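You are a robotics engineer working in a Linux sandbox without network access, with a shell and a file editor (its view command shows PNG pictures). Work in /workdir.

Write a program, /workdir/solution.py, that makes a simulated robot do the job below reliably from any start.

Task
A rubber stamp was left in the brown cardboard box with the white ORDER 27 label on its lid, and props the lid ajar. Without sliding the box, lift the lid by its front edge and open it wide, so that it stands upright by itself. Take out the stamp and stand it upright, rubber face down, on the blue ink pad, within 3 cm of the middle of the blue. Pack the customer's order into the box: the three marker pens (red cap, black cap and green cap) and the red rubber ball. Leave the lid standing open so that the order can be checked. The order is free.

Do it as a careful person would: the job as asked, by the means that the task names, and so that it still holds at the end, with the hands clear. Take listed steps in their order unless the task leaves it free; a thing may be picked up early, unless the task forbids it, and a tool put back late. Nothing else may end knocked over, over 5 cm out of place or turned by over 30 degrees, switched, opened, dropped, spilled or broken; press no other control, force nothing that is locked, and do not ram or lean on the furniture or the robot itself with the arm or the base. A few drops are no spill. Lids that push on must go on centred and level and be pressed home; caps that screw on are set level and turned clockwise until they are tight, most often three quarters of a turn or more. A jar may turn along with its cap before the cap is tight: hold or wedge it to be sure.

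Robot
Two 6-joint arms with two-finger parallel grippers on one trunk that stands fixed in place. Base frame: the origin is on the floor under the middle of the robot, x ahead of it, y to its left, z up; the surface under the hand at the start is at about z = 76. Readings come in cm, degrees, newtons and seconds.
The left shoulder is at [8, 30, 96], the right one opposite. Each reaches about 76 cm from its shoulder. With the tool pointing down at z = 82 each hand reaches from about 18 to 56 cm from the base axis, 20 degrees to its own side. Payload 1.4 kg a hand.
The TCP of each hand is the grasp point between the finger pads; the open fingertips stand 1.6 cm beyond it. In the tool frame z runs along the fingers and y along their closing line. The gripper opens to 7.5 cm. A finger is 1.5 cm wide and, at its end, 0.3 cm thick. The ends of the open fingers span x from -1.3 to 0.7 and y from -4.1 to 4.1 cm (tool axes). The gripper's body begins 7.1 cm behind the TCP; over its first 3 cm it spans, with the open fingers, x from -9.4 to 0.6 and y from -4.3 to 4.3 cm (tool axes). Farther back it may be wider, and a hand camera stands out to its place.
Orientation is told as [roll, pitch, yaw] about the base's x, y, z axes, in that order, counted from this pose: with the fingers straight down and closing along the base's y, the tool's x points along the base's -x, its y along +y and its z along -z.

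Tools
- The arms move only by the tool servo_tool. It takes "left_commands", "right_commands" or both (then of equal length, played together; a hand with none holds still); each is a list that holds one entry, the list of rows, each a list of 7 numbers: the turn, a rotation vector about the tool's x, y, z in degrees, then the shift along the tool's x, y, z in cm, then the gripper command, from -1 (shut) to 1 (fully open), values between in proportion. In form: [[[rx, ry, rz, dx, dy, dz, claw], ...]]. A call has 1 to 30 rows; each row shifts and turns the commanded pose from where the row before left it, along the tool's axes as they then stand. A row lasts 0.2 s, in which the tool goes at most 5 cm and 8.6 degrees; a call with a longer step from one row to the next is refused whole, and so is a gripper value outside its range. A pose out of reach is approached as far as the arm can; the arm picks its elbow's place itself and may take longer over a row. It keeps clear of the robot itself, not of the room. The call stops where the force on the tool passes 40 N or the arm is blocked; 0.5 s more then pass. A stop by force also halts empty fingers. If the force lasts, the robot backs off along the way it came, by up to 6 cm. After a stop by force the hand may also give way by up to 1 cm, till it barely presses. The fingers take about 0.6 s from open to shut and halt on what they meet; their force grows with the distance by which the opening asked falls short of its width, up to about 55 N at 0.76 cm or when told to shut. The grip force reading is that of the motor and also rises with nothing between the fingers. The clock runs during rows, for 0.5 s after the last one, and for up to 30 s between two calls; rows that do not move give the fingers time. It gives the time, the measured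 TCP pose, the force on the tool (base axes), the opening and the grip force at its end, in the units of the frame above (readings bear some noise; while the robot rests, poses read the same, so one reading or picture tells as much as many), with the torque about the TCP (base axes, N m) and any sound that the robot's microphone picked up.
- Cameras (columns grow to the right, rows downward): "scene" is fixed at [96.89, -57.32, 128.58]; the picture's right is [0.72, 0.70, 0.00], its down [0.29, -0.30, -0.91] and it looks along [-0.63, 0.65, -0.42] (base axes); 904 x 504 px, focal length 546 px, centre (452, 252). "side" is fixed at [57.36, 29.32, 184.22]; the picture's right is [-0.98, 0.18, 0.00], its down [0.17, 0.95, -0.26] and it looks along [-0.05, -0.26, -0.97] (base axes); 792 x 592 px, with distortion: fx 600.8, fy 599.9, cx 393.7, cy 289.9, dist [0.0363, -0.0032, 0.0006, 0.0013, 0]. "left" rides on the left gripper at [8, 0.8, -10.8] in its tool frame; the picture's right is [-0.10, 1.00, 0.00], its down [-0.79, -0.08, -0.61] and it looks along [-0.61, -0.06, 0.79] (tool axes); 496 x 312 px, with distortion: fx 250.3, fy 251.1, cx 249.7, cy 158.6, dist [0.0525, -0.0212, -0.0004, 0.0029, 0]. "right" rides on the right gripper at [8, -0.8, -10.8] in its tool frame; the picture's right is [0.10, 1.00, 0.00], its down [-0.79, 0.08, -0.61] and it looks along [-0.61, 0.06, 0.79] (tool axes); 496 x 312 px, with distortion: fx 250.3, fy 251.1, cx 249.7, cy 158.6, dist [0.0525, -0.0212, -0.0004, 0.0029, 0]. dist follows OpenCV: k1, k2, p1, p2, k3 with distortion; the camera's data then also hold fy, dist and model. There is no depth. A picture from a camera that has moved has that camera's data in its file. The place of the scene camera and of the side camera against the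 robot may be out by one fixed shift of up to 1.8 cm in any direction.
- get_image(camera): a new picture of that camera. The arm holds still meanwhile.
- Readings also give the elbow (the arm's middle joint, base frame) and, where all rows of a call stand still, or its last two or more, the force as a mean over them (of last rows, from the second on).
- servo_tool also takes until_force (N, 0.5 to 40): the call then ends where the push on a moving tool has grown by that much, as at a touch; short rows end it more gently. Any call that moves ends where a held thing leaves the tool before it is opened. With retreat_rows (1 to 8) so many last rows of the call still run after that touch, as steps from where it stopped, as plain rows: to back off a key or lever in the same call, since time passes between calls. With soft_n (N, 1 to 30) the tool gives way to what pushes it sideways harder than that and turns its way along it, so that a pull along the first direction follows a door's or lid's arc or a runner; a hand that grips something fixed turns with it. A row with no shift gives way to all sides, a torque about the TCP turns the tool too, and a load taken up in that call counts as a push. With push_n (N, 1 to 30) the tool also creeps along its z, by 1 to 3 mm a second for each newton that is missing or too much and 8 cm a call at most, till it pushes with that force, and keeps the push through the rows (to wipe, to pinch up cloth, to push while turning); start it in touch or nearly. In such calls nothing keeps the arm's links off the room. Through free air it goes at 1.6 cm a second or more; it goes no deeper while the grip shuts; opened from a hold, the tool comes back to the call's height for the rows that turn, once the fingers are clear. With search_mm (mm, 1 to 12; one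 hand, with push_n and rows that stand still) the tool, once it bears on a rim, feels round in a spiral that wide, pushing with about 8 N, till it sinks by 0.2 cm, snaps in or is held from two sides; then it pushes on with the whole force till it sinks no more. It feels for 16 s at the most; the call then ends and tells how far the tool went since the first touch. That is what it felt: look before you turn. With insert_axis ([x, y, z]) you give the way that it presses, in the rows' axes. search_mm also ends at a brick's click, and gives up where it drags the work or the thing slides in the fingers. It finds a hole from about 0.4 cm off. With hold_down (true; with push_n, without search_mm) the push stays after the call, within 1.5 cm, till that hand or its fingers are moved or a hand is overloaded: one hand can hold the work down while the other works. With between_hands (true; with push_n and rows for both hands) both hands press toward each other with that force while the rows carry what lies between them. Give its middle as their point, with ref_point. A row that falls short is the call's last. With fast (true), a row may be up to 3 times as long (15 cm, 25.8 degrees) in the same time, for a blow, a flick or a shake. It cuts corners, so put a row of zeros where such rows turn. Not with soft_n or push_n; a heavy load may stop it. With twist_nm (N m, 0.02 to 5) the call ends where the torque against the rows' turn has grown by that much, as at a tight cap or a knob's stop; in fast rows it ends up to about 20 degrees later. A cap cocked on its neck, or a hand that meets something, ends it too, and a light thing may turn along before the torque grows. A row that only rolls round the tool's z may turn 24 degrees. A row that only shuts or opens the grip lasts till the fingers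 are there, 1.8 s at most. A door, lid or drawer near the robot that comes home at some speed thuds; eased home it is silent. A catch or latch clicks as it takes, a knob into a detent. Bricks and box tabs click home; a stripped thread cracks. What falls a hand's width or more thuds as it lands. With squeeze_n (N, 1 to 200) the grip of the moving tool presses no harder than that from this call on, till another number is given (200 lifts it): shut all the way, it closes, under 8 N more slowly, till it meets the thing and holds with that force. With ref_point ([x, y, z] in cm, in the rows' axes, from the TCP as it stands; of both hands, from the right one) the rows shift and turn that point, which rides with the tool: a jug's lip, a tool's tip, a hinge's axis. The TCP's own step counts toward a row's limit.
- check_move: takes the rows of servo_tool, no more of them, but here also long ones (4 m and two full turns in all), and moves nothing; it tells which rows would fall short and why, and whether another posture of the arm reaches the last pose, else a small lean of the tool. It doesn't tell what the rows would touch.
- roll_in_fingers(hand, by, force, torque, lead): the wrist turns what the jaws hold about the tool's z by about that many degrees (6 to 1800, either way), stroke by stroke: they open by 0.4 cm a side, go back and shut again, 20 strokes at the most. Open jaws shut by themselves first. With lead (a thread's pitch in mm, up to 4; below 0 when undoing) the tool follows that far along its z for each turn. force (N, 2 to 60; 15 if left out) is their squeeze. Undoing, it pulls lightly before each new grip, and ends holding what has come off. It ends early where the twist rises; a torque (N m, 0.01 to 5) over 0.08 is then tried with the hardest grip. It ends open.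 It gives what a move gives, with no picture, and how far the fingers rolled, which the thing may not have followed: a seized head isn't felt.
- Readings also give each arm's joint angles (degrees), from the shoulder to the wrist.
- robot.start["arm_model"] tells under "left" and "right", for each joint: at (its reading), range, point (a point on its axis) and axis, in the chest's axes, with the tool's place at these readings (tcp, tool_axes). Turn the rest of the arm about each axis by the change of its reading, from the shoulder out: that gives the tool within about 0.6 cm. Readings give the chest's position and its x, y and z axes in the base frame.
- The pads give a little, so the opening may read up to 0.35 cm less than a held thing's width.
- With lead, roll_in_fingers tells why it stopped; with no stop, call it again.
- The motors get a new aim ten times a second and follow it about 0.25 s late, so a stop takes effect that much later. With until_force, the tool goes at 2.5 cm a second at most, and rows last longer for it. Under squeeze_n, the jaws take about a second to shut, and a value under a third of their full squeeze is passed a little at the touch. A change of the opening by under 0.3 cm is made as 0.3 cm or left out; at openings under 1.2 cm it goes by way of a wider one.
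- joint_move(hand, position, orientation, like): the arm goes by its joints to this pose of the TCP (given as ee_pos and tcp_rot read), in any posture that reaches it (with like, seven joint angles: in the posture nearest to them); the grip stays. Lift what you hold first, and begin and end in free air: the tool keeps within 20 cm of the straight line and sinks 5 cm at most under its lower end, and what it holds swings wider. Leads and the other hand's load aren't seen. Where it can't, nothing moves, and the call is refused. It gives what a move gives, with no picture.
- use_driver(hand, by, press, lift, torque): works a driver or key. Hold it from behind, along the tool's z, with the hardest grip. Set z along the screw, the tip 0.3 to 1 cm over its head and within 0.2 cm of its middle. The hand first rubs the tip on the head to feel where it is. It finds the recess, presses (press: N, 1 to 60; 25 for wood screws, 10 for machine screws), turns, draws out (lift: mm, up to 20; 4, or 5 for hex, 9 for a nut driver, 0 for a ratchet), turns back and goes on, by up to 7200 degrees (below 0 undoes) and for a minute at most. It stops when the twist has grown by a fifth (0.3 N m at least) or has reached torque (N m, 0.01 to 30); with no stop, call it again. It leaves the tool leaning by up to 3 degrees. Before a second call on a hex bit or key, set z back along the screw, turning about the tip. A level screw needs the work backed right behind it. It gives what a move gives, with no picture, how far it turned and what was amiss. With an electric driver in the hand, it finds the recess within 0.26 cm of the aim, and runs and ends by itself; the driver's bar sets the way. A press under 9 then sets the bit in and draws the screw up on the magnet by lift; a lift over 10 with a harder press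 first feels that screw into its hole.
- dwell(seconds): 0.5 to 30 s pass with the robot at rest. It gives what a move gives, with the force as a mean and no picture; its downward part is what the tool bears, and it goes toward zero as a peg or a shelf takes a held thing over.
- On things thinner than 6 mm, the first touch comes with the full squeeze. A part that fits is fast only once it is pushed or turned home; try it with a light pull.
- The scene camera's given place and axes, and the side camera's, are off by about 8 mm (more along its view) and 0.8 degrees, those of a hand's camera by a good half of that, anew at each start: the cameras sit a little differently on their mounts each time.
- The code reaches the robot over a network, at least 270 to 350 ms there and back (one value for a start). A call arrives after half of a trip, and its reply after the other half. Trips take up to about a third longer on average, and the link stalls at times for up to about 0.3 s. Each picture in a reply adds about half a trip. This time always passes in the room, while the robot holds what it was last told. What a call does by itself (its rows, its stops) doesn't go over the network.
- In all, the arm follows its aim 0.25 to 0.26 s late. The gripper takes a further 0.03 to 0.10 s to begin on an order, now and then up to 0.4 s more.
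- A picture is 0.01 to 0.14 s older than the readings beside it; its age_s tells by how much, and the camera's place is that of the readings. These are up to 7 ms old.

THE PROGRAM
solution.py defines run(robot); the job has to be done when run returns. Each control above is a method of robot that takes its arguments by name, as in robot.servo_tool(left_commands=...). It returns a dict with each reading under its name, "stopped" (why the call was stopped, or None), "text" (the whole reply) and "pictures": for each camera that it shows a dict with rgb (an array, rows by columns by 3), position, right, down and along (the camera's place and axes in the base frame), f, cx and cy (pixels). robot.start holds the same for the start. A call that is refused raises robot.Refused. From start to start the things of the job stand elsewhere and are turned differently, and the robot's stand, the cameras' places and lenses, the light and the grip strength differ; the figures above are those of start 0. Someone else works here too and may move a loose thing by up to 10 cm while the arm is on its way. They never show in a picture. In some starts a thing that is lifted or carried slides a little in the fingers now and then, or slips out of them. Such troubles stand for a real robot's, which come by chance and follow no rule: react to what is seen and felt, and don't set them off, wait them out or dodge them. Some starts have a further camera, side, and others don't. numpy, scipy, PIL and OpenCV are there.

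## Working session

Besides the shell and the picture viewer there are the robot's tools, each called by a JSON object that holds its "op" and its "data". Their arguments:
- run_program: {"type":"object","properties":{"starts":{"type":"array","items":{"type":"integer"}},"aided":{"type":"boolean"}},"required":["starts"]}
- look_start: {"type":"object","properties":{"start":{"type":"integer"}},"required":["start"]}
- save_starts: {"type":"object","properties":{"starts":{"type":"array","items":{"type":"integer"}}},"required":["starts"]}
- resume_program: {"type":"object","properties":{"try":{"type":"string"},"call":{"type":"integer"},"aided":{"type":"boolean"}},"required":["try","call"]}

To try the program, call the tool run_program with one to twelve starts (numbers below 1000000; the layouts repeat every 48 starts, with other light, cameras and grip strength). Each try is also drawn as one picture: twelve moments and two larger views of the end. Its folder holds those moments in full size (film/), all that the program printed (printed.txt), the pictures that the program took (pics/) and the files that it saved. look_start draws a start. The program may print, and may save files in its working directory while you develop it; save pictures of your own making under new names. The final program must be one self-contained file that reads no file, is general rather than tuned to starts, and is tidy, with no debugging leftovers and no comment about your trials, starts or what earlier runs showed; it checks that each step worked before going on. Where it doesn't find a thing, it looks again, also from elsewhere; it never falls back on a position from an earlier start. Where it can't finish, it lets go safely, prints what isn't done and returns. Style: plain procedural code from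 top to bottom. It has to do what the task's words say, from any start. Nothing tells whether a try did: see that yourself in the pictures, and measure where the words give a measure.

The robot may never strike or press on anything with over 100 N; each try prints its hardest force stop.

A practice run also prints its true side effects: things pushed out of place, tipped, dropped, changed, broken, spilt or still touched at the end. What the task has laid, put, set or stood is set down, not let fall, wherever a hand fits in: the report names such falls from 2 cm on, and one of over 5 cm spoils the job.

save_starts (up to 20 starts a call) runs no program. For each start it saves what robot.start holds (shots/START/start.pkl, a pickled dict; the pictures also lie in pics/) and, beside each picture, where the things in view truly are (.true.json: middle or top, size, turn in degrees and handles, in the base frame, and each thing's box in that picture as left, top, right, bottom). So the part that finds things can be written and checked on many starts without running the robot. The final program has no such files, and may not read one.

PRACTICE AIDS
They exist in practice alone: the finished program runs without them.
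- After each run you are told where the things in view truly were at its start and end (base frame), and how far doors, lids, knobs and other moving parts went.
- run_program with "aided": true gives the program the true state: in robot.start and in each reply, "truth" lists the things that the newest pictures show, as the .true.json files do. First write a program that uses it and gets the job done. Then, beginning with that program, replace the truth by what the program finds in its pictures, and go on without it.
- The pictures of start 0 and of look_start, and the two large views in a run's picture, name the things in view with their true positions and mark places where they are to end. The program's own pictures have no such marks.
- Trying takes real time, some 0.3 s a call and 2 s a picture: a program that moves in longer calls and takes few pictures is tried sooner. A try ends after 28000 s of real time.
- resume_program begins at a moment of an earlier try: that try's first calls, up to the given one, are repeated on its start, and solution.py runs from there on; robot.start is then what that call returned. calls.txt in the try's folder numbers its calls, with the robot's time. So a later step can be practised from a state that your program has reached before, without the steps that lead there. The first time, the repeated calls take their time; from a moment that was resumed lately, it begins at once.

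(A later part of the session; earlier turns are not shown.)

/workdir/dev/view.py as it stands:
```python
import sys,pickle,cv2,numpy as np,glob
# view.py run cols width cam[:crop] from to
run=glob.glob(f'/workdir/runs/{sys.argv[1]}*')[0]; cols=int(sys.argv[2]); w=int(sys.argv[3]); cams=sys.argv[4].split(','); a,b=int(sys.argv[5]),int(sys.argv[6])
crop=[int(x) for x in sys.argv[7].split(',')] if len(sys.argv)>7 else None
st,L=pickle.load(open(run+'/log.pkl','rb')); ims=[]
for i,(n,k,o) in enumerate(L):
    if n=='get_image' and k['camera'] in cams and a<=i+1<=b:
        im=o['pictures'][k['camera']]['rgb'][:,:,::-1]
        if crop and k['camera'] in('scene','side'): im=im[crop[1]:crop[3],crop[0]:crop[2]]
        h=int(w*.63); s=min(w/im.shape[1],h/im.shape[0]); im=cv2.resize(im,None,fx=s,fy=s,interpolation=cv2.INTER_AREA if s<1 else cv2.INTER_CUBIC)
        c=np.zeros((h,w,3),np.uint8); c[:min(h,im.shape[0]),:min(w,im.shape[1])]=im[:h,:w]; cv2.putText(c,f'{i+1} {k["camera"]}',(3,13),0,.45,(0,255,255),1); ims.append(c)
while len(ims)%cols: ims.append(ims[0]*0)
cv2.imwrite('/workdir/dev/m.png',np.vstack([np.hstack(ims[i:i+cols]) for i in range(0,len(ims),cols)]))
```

View /workdir/dev/m.png

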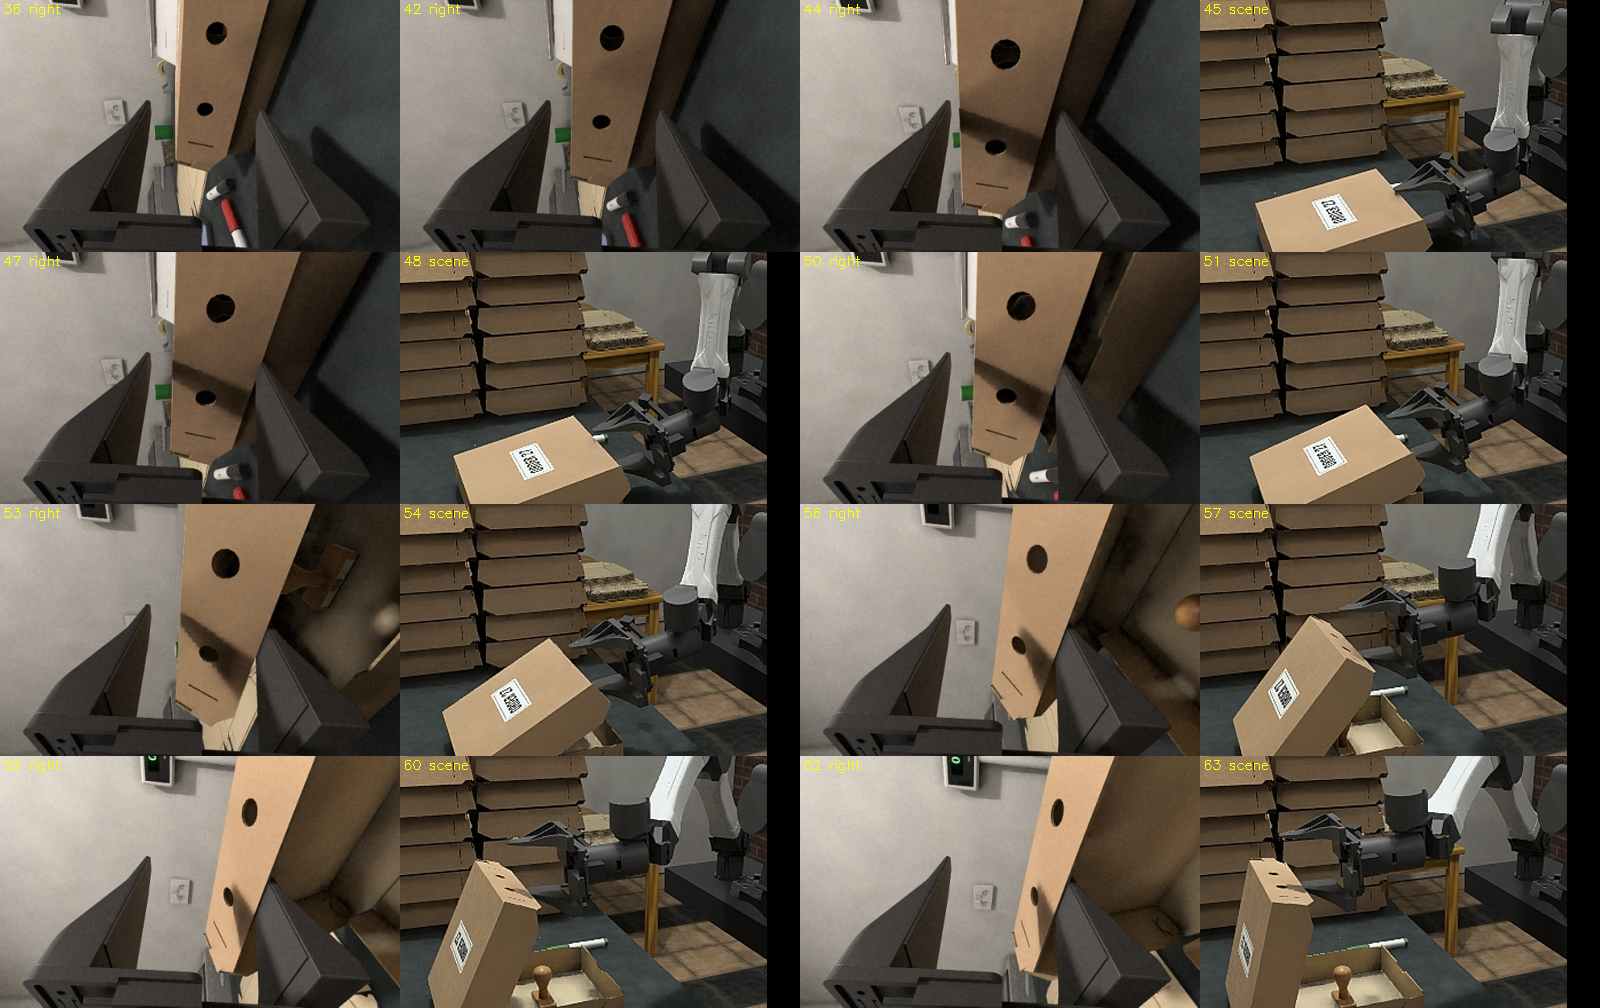

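```bash
cd /workdir/dev; python3 view.py 008 3 500 right,scene,side 65 80 200,100,620,400; python3 - <<'E'
import pickle
st,L=pickle.load(open('../runs/008_start3/log.pkl','rb'))
for i,(n,k,o) in enumerate(L):
    if i>=60 and n=='servo_tool': print(i+1,o['time'],o['right_ee_pos'],o['right_tcp_rot'],o['right_wrist_force'],len(k.get('right_commands',[[]])[0]))
E
```

```text
61 112.2 [65.97, -5.4, 103.29] [-88.0, -2.9, 90.8] [-7.7, -4.8, 0.0] 6
64 115.2 [70.1, -5.61, 104.08] [-88.1, -3.0, 90.9] [-13.5, -7.4, -0.1] 6
67 119.8 [60.37, -5.44, 103.46] [-87.2, -2.4, 90.7] [8.2, 5.9, -3.8] 13
70 126.1 [41.44, -5.85, 86.21] [6.9, -52.6, -8.8] [4.4, 5.4, -2.3] 20
72 129.8 [45.49, -12.23, 90.59] [33.9, -21.7, -5.7] [-3.7, -0.2, -1.1] 10
74 134.8 [46.54, 6.98, 87.3] [35.2, -42.2, -76.7] [-5.9, -11.0, -0.5] 17
```

View /workdir/dev/m.png

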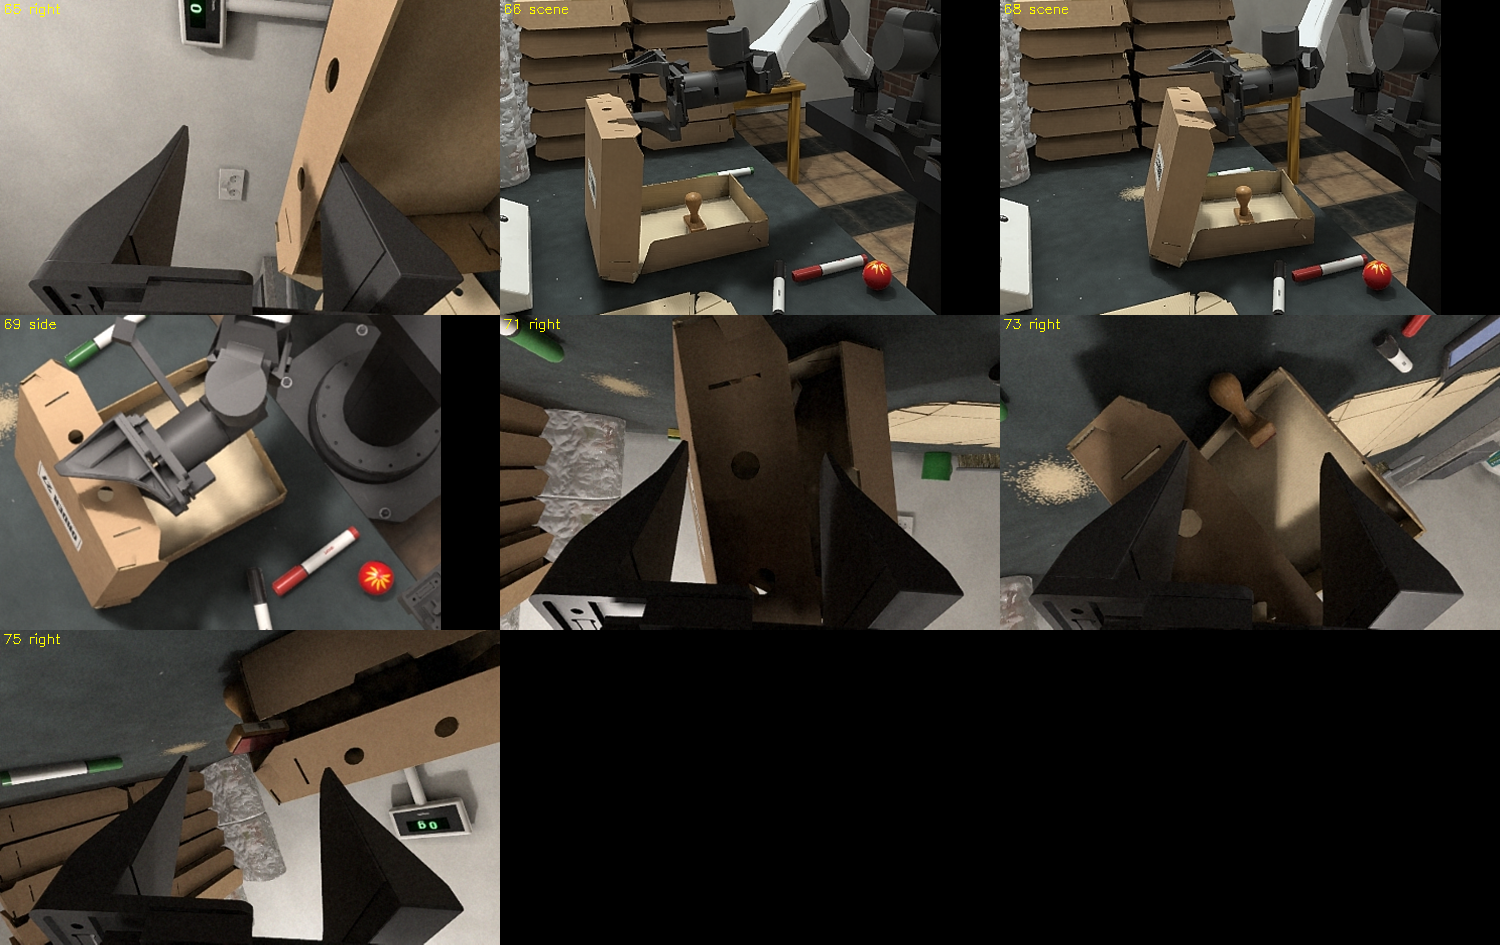

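```bash
cd /workdir; ls; ls runs; wc -l src/*.py dev/*.py; cat src/a_geom.py src/b_move.py
```

```text
dev
pics
runs
shots
solution.py
src
start0
004_start0
005_start0
005_start2
005_start3
006_start3
007_start3
008_start3
  152 src/a_geom.py
  201 src/b_move.py
   92 src/c_cam.py
  132 src/d_box.py
  181 src/e_calib.py
   79 src/g_lid.py
   24 src/z_run.py
   78 dev/base0.py
   12 dev/crop.py
   36 dev/e1.py
   27 dev/e2.py
   17 dev/e3.py
    8 dev/e4.py
   38 dev/err.py
   33 dev/err2.py
   14 dev/fing.py
   39 dev/fing2.py
   76 dev/fitbox.py
   14 dev/grid.py
   28 dev/hooks.py
   24 dev/lay.py
   19 dev/lib.py
   12 dev/mont.py
   10 dev/t_box.py
   11 dev/t_hook.py
   13 dev/view.py
   33 dev/vis0.py
 1403 total
"""Open the order box, stand the stamp on the ink pad, pack three pens and a ball."""
import itertools

import cv2
import numpy as np
from scipy.ndimage import map_coordinates
from scipy.spatial.transform import Rotation

TABLE = 76.0
UP = np.array([0.0, 0.0, 1.0])
SIDE = {'right': -1, 'left': 1}
OPEN = 7.5

# What the program knows so far: the last reply, the two hands, the box and the loose things.
S = {}


class Trouble(Exception):
    """A step did not work; the text says what was seen or felt."""


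# ---------------------------------------------------------------- geometry

def unit(v):
    v = np.asarray(v, float)
    return v / np.maximum(np.linalg.norm(v, axis=-1, keepdims=True), 1e-9)


def rot(v):
    return Rotation.from_rotvec(np.array(v, float), degrees=True).as_matrix()


def rotvec(R):
    return Rotation.from_matrix(R).as_rotvec(degrees=True)


def pose(R, p):
    R, p = np.asarray(R, float), np.asarray(p, float)
    T = np.zeros(np.broadcast_shapes(R.shape[:-2], p.shape[:-1]) + (4, 4))
    T[..., :3, :3], T[..., :3, 3], T[..., 3, 3] = R, p, 1
    return T


def twist(x):
    """Pose from a rotation vector (degrees) and a shift."""
    return pose(rot(x[:3]), x[3:6])


def untwist(T):
    return np.r_[rotvec(T[:3, :3]), T[:3, 3]]


def level(x, y, yaw, z=TABLE):
    return pose(rot([0, 0, yaw]), [x, y, z])


def yaw_of(T):
    return np.degrees(np.arctan2(T[1, 0], T[0, 0]))


def inv(T):
    return np.linalg.inv(T)


def apply(T, P):
    return np.asarray(P, float) @ np.swapaxes(T[..., :3, :3], -1, -2) + (T[..., None, :3, 3] if T.ndim > 2 else T[:3, 3])


def shifted(T, d):
    return pose(T[..., :3, :3], T[..., :3, 3] + d)


def tool_axes(heading, tilt, roll):
    """Tool leaning by tilt from straight down towards heading, then rolled about its own axis."""
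    angles = np.stack(np.broadcast_arrays(heading, -np.asarray(tilt), roll), -1)
    return Rotation.from_euler('ZYZ', angles, degrees=True).as_matrix() @ np.diag([-1.0, 1.0, -1.0])


def line(A, B, step=1.0, turn=3.0):
    """Poses along the straight way from A (left out) to B."""
    v, d = rotvec(A[:3, :3].T @ B[:3, :3]), B[:3, 3] - A[:3, 3]
    n = max(1, int(np.ceil(max(np.linalg.norm(d) / step, np.linalg.norm(v) / turn))))
    t = np.arange(1, n + 1)[:, None] / n
    return pose(A[:3, :3] @ rot(t * v), A[:3, 3] + t * d)


def solve(residual, x, spread, soft, rounds=4):
    """Robust least squares with a zero-mean prior; returns x, the residuals and what the data tell about x."""
    x, prior = np.array(x, float), np.diag(1 / np.asarray(spread, float) ** 2)
    for _ in range(rounds):
        r = residual(x)
        J = np.stack([(residual(x + e) - r) / 1e-3 for e in np.eye(len(x)) * 1e-3], -1)
        step = np.zeros(len(x))
        for _ in range(4):
            Jw = J / (1 + ((r + J @ step) / soft) ** 2)[:, None]
            step = -np.linalg.solve(Jw.T @ J + prior, Jw.T @ r + prior @ x)
        x += step
    return x, residual(x), Jw.T @ J


# ---------------------------------------------------------------- arm kinematics

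UPPER_ARM, FOREARM, ELBOW_BEND, WRIST_LINK = 26.4, 25.23, np.radians(13.76), 7.4
WRIST_TO_TCP = np.array([4.40, 0.0, 16.63])
JOINT_LOW = np.array([-100.0, -60.0, 27.0, -88.0, -88.0, -118.0])
JOINT_HIGH = np.array([100.0, 110.0, 170.0, 88.0, 88.0, 118.0])
FRICTION_LAG = np.array([0.22, 0.7, 0.45, 0.38, 0.3, 0.26])


def arm_root(hand):
    return np.array([6.0, 30.0 * SIDE[hand], 96.0])


def joints(hand, T):
    """Six joint angles for tool poses; beyond the reach the elbow angle falls below its range."""
    R = T[..., :3, :3]
    W = T[..., :3, 3] - R @ WRIST_TO_TCP - arm_root(hand)
    swing = np.arctan2(W[..., 1], W[..., 0])
    c, s = np.cos(swing)[..., None], np.sin(swing)[..., None]
    ahead, across = c * R[..., 0, :] + s * R[..., 1, :], c * R[..., 1, :] - s * R[..., 0, :]
    pitch = (np.arctan2(ahead[..., 2], R[..., 2, 2]) + np.pi / 2) % (2 * np.pi) - np.pi / 2
    r = np.hypot(W[..., 0], W[..., 1]) - 2 - WRIST_LINK * np.sin(pitch)
    z = W[..., 2] - WRIST_LINK * np.cos(pitch)
    fold = np.arccos(np.clip((r * r + z * z - UPPER_ARM ** 2 - FOREARM ** 2) / (2 * UPPER_ARM * FOREARM), -1, 1))
    lift = np.arctan2(r, z) - np.arctan2(FOREARM * np.sin(fold), UPPER_ARM + FOREARM * np.cos(fold))
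    return np.degrees(np.stack([swing, lift, fold + ELBOW_BEND, pitch - lift - fold - ELBOW_BEND,
                                -np.arcsin(np.clip(across[..., 2], -1, 1)),
                                np.arctan2(across[..., 0], across[..., 1])], -1))


def arm_points(hand, q):
    """Elbow, wrist joint and wrist centre."""
    a = np.radians(q)
    bends = np.stack([a[..., 1], a[..., 1] + a[..., 2] - ELBOW_BEND, a[..., 1] + a[..., 2] + a[..., 3]], -1)
    links = np.array([UPPER_ARM, FOREARM, WRIST_LINK])
    r, z = 2 + np.cumsum(links * np.sin(bends), -1), np.cumsum(links * np.cos(bends), -1)
    return arm_root(hand) + np.stack([r * np.cos(a[..., :1]), r * np.sin(a[..., :1]), z], -1)


def tool_at(hand, q):
    q = np.asarray(q, float)
    R = (Rotation.from_euler('ZYX', np.stack([q[..., 0], q[..., 1:4].sum(-1), q[..., 4]], -1), degrees=True).as_matrix()
         @ rot(q[..., 5:6] * UP))
    return pose(R, arm_points(hand, q)[..., 2, :] + R @ WRIST_TO_TCP)


def slack(hand, T):
    """Degrees left to the nearest joint limit."""
    q = joints(hand, T) - S[hand]['offset']
    return np.minimum(q - JOINT_LOW, JOINT_HIGH - q).min(-1)


# ---------------------------------------------------------------- moving the arms
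# Plans use true poses. The readings differ from them by joint offsets, which are measured with the hand cameras.

def read_tool(reply, hand):
    R = Rotation.from_euler('xyz', reply[hand + '_tcp_rot'], degrees=True).as_matrix() @ np.diag([-1.0, 1.0, -1.0])
    return pose(R, reply[hand + '_ee_pos'])


def read_joints(hand):
    return joints(hand, read_tool(S['reply'], hand))


def where(hand):
    return tool_at(hand, read_joints(hand) + S[hand]['offset'])


def width(hand):
    return S['reply'][hand + '_width']


def rebase(hand, lean=None):
    """Take up the commanded pose afresh from the readings."""
    arm = S[hand]
    if lean is not None:
        arm['lean'] = np.full(6, lean)
    arm['goal'] = read_joints(hand)
    arm['aim'] = tool_at(hand, arm['goal'] + FRICTION_LAG * arm['lean'])


def follow(hand, path, opening=None, **options):
    """Take the tool through true poses, one to a row, leading each joint by its friction; returns why it stopped."""
    arm = S[hand]
    if opening is not None:
        arm['opening'] = opening
    claw = float(np.clip(2 * arm['opening'] / OPEN - 1, -1, 1))
    steps, lean, last, aim = [], arm['lean'], arm['goal'], arm['aim']
    for q in joints(hand, np.asarray(path)) - arm['offset']:
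        lean, last = np.clip(lean + (q - last) / 0.2, -1, 1), q
        for T in line(aim, tool_at(hand, q + FRICTION_LAG * lean), 4.5, 8.0):
            steps.append(([float(v) for v in untwist(inv(aim) @ T)] + [claw], T, lean, q))
            aim = T
    for first in range(0, len(steps), 30):
        chunk = steps[first:first + 30]
        S['reply'] = S['robot'].servo_tool(**{hand + '_commands': [[s[0] for s in chunk]]}, **options)
        _, arm['aim'], arm['lean'], arm['goal'] = chunk[-1]
        miss = untwist(inv(tool_at(hand, arm['goal'])) @ read_tool(S['reply'], hand))
        if S['reply']['stopped'] or np.linalg.norm(miss[3:]) > 2.5 or np.linalg.norm(miss[:3]) > 5:
            rebase(hand, 0.0)
            return S['reply']['stopped'] or 'fell short'
    return None


def eased(A, B, step, turn):
    """The straight way from A to B with a gentle start and end."""
    n = len(line(A, B, step / 1.5, turn / 1.5))
    t = (np.arange(1, n + 1) / n)[:, None]
    t = t * t * (3 - 2 * t)
    return pose(A[:3, :3] @ rot(t * rotvec(A[:3, :3].T @ B[:3, :3])), A[:3, 3] + t * (B[:3, 3] - A[:3, 3]))


def aimed(hand):
    return tool_at(hand, S[hand]['goal'] + S[hand]['offset'])


def glide(hand, goal, step=1.2, **options):
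    """Move the tool in a straight line."""
    path = eased(aimed(hand), goal, step, 4.0)
    if slack(hand, path[-1]) < -1.5 or slack(hand, path).min() < -4:
        raise Trouble('a pose is out of reach of the %s arm' % hand)
    return follow(hand, path, **options)


def settle(hand, goal, within=0.15, tries=4):
    """Correct what friction has left until the tool is at the goal; returns the remaining miss."""
    for _ in range(tries):
        miss = untwist(inv(goal) @ where(hand))
        if np.linalg.norm(miss[3:]) < within and np.linalg.norm(miss[:3]) < 1.5:
            break
        rebase(hand)
        glide(hand, goal, 0.8)
    return np.linalg.norm(where(hand)[:3, 3] - goal[:3, 3])


def set_fingers(hand, opening, **options):
    S[hand]['opening'] = opening
    row = [0.0] * 6 + [float(np.clip(2 * opening / OPEN - 1, -1, 1))]
    S['reply'] = S['robot'].servo_tool(**{hand + '_commands': [[row] * 2]}, **options)


# ---------------------------------------------------------------- keeping clear

def gripper_balls(hand, opening):
    """The gripper and its camera as balls (x, y, z, radius) in the tool frame, the two fingertips first."""
    w = opening / 2
    balls = [(0.2, k * (w + 0.1), 1.3, 0.35) for k in (-1, 1)]
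    for k in (-1, 1):
        for z, far, thick in ((0.3, -1.2, 0.5), (-0.9, -2.0, 0.8), (-2.2, -3.0, 1.2), (-3.6, -4.0, 1.7), (-5.2, -5.5, 2.3)):
            r = max(thick / 2, 0.35)
            balls += [(x, k * (w + thick / 2), z, r) for x in np.linspace(0.7 - r, far + r, int(1.2 - far / 1.3) + 1)]
        balls += [(x, k * (w + 1.3), -6.9, 1.2) for x in (-0.4, -2.4, -4.4, -6.4, -8.4)]
    balls += [(x, y, -8.2, 1.9) for x in (-1.0, -4.4, -7.8) for y in (-3.2, 0, 3.2)]
    balls += [(-4.4, 0, -12.0, 3.8), (8.4, 0.8 * SIDE[hand], -11.3, 2.1), (5, 0, -13, 1.4), (2, 0, -14, 1.4)]
    return np.array(balls)


def body_balls(hand, T, opening):
    """Centres and radii of balls that cover the gripper, the wrist and the forearm at tool poses T."""
    balls = gripper_balls(hand, opening)
    elbow, joint, centre = np.moveaxis(arm_points(hand, joints(hand, T)), -2, 0)
    normal = unit(np.cross(UP, centre - arm_root(hand)))
    motor = centre + 5.5 * unit(np.cross(centre - joint, normal))
    arm = [centre, motor, joint] + [joint + (elbow - joint) * t for t in (0.25, 0.5, 0.75, 1)]
    return np.concatenate([apply(T, balls[:, :3]), np.stack(arm, -2)], -2), np.r_[balls[:, 3], [4.3] * len(arm)]


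def block(T, middle, half):
    return inv(T @ pose(np.eye(3), middle)), np.array(half, float)


def gap_to(blocks, P, radii):
    """Least distance from balls to blocks."""
    gap = np.full(P.shape[:-2], 99.0)
    for T, half in blocks:
        d = np.abs(P @ T[:3, :3].T + T[:3, 3]) - half
        gap = np.minimum(gap, (np.linalg.norm(np.maximum(d, 0), axis=-1) + np.minimum(d.max(-1), 0) - radii).min(-1))
    return gap


def clearance(hand, T, opening, blocks, load=None):
    """Least distance of the arm (and of a load, given as balls in the tool frame) from the table and the blocks."""
    P, radii = body_balls(hand, T, opening)
    if load is not None:
        P, radii = np.concatenate([P, apply(T, load[:, :3])], -2), np.r_[radii, load[:, 3]]
    return np.minimum(gap_to(blocks, P, radii), (P[..., 2] - radii).min(-1) - TABLE)


def other(hand):
    return 'left' if hand == 'right' else 'right'


def robot_blocks(hand):
    """The other arm and the trunk."""
    P, _ = body_balls(other(hand), where(other(hand)), OPEN)
    blocks = [block(np.eye(4), p, [4.5] * 3) for p in P[-7:]]
    blocks.append(block(where(other(hand)), [0.5, 0, -6.5], [10, 6.2, 8.2]))
    return blocks + [block(np.eye(4), [2, 0, 85], [12, 40, 4.5]), block(np.eye(4), [0, 0, 110], [5, 5, 40])]


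def joint_way(hand, stops, step=3.0):
    """Poses along straight lines in joint space through the stops, with a gentle start and end."""
    q = joints(hand, np.asarray(stops))
    fine = np.vstack([q[:1]] + [np.linspace(a, b, 41)[1:] for a, b in zip(q, q[1:])])
    T = tool_at(hand, fine)
    turn = np.linalg.norm(rotvec(np.swapaxes(T[:-1, :3, :3], 1, 2) @ T[1:, :3, :3]), axis=1)
    length = np.r_[0, np.cumsum(np.hypot(np.linalg.norm(np.diff(T[:, :3, 3], axis=0), axis=1) / step, turn / (2.2 * step)) + 1e-9)]
    n = int(np.ceil(length[-1])) + 2
    pace = np.cumsum(np.minimum(np.minimum(np.arange(1, n + 1), np.arange(n, 0, -1)), 3))
    return tool_at(hand, np.stack([np.interp(pace / pace[-1] * length[-1], length, fine[:, j]) for j in range(6)], -1))


def home(hand):
    return pose(tool_axes(0, 10, 0), [32, 31 * SIDE[hand], 97])


def raised(hand, T, up, back):
    """A reachable pose higher up and nearer to the shoulder, tipped forward if the wrist needs it."""
    out = unit((T[:3, 3] - arm_root(hand)) * [1, 1, 0])
    for tip in (0, 10, 20, 30, 45):
        R = pose(rot(tip * np.cross(out, UP)) @ T[:3, :3], T[:3, 3] + up * UP - back * out)
        if slack(hand, R) > 1:
            return R
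    return None


def route(hand, start, goal, blocks, load=None):
    """The shortest of a few ways that keeps clear of everything, or None."""
    opening = max(S[hand]['opening'], width(hand))
    ends = clearance(hand, np.array([start, goal]), opening, blocks, load)
    lifts = ((5, 0), (10, 0), (8, 8), (16, 4), (12, 16))
    outs, ins = ([[]] + [[T] for T in (raised(hand, end, *l) for l in lifts) if T is not None] for end in (start, goal))
    ways = [[start] + a + via + b + [goal] for a in outs for b in ins for via in ([], [home(hand)])]
    ways.sort(key=lambda w: np.abs(np.diff(joints(hand, np.array(w)), axis=0)).max(1).sum())
    for margin in (3.5, 2.0):
        for way in ways:
            path = joint_way(hand, way, 1.5)
            near = [e - 0.4 + 0.3 * np.linalg.norm(path[:, :3, 3] - T[:3, 3], axis=1) for e, T in zip(ends, (start, goal))]
            if (clearance(hand, path, opening, blocks, load) > np.minimum(margin, np.minimum(*near))).all():
                return way
    return None


def travel(hand, goal, load=None, step=3.0):
    """Go to a pose through free air; returns why the move stopped, if it did."""
    if slack(hand, goal) < -1:
        raise Trouble('a pose is out of reach of the %s arm' % hand)
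    way = route(hand, aimed(hand), goal, scene_blocks() + robot_blocks(hand), load)
    if way is None:
        raise Trouble('no clear way for the %s arm' % hand)
    return follow(hand, joint_way(hand, way, step))
```

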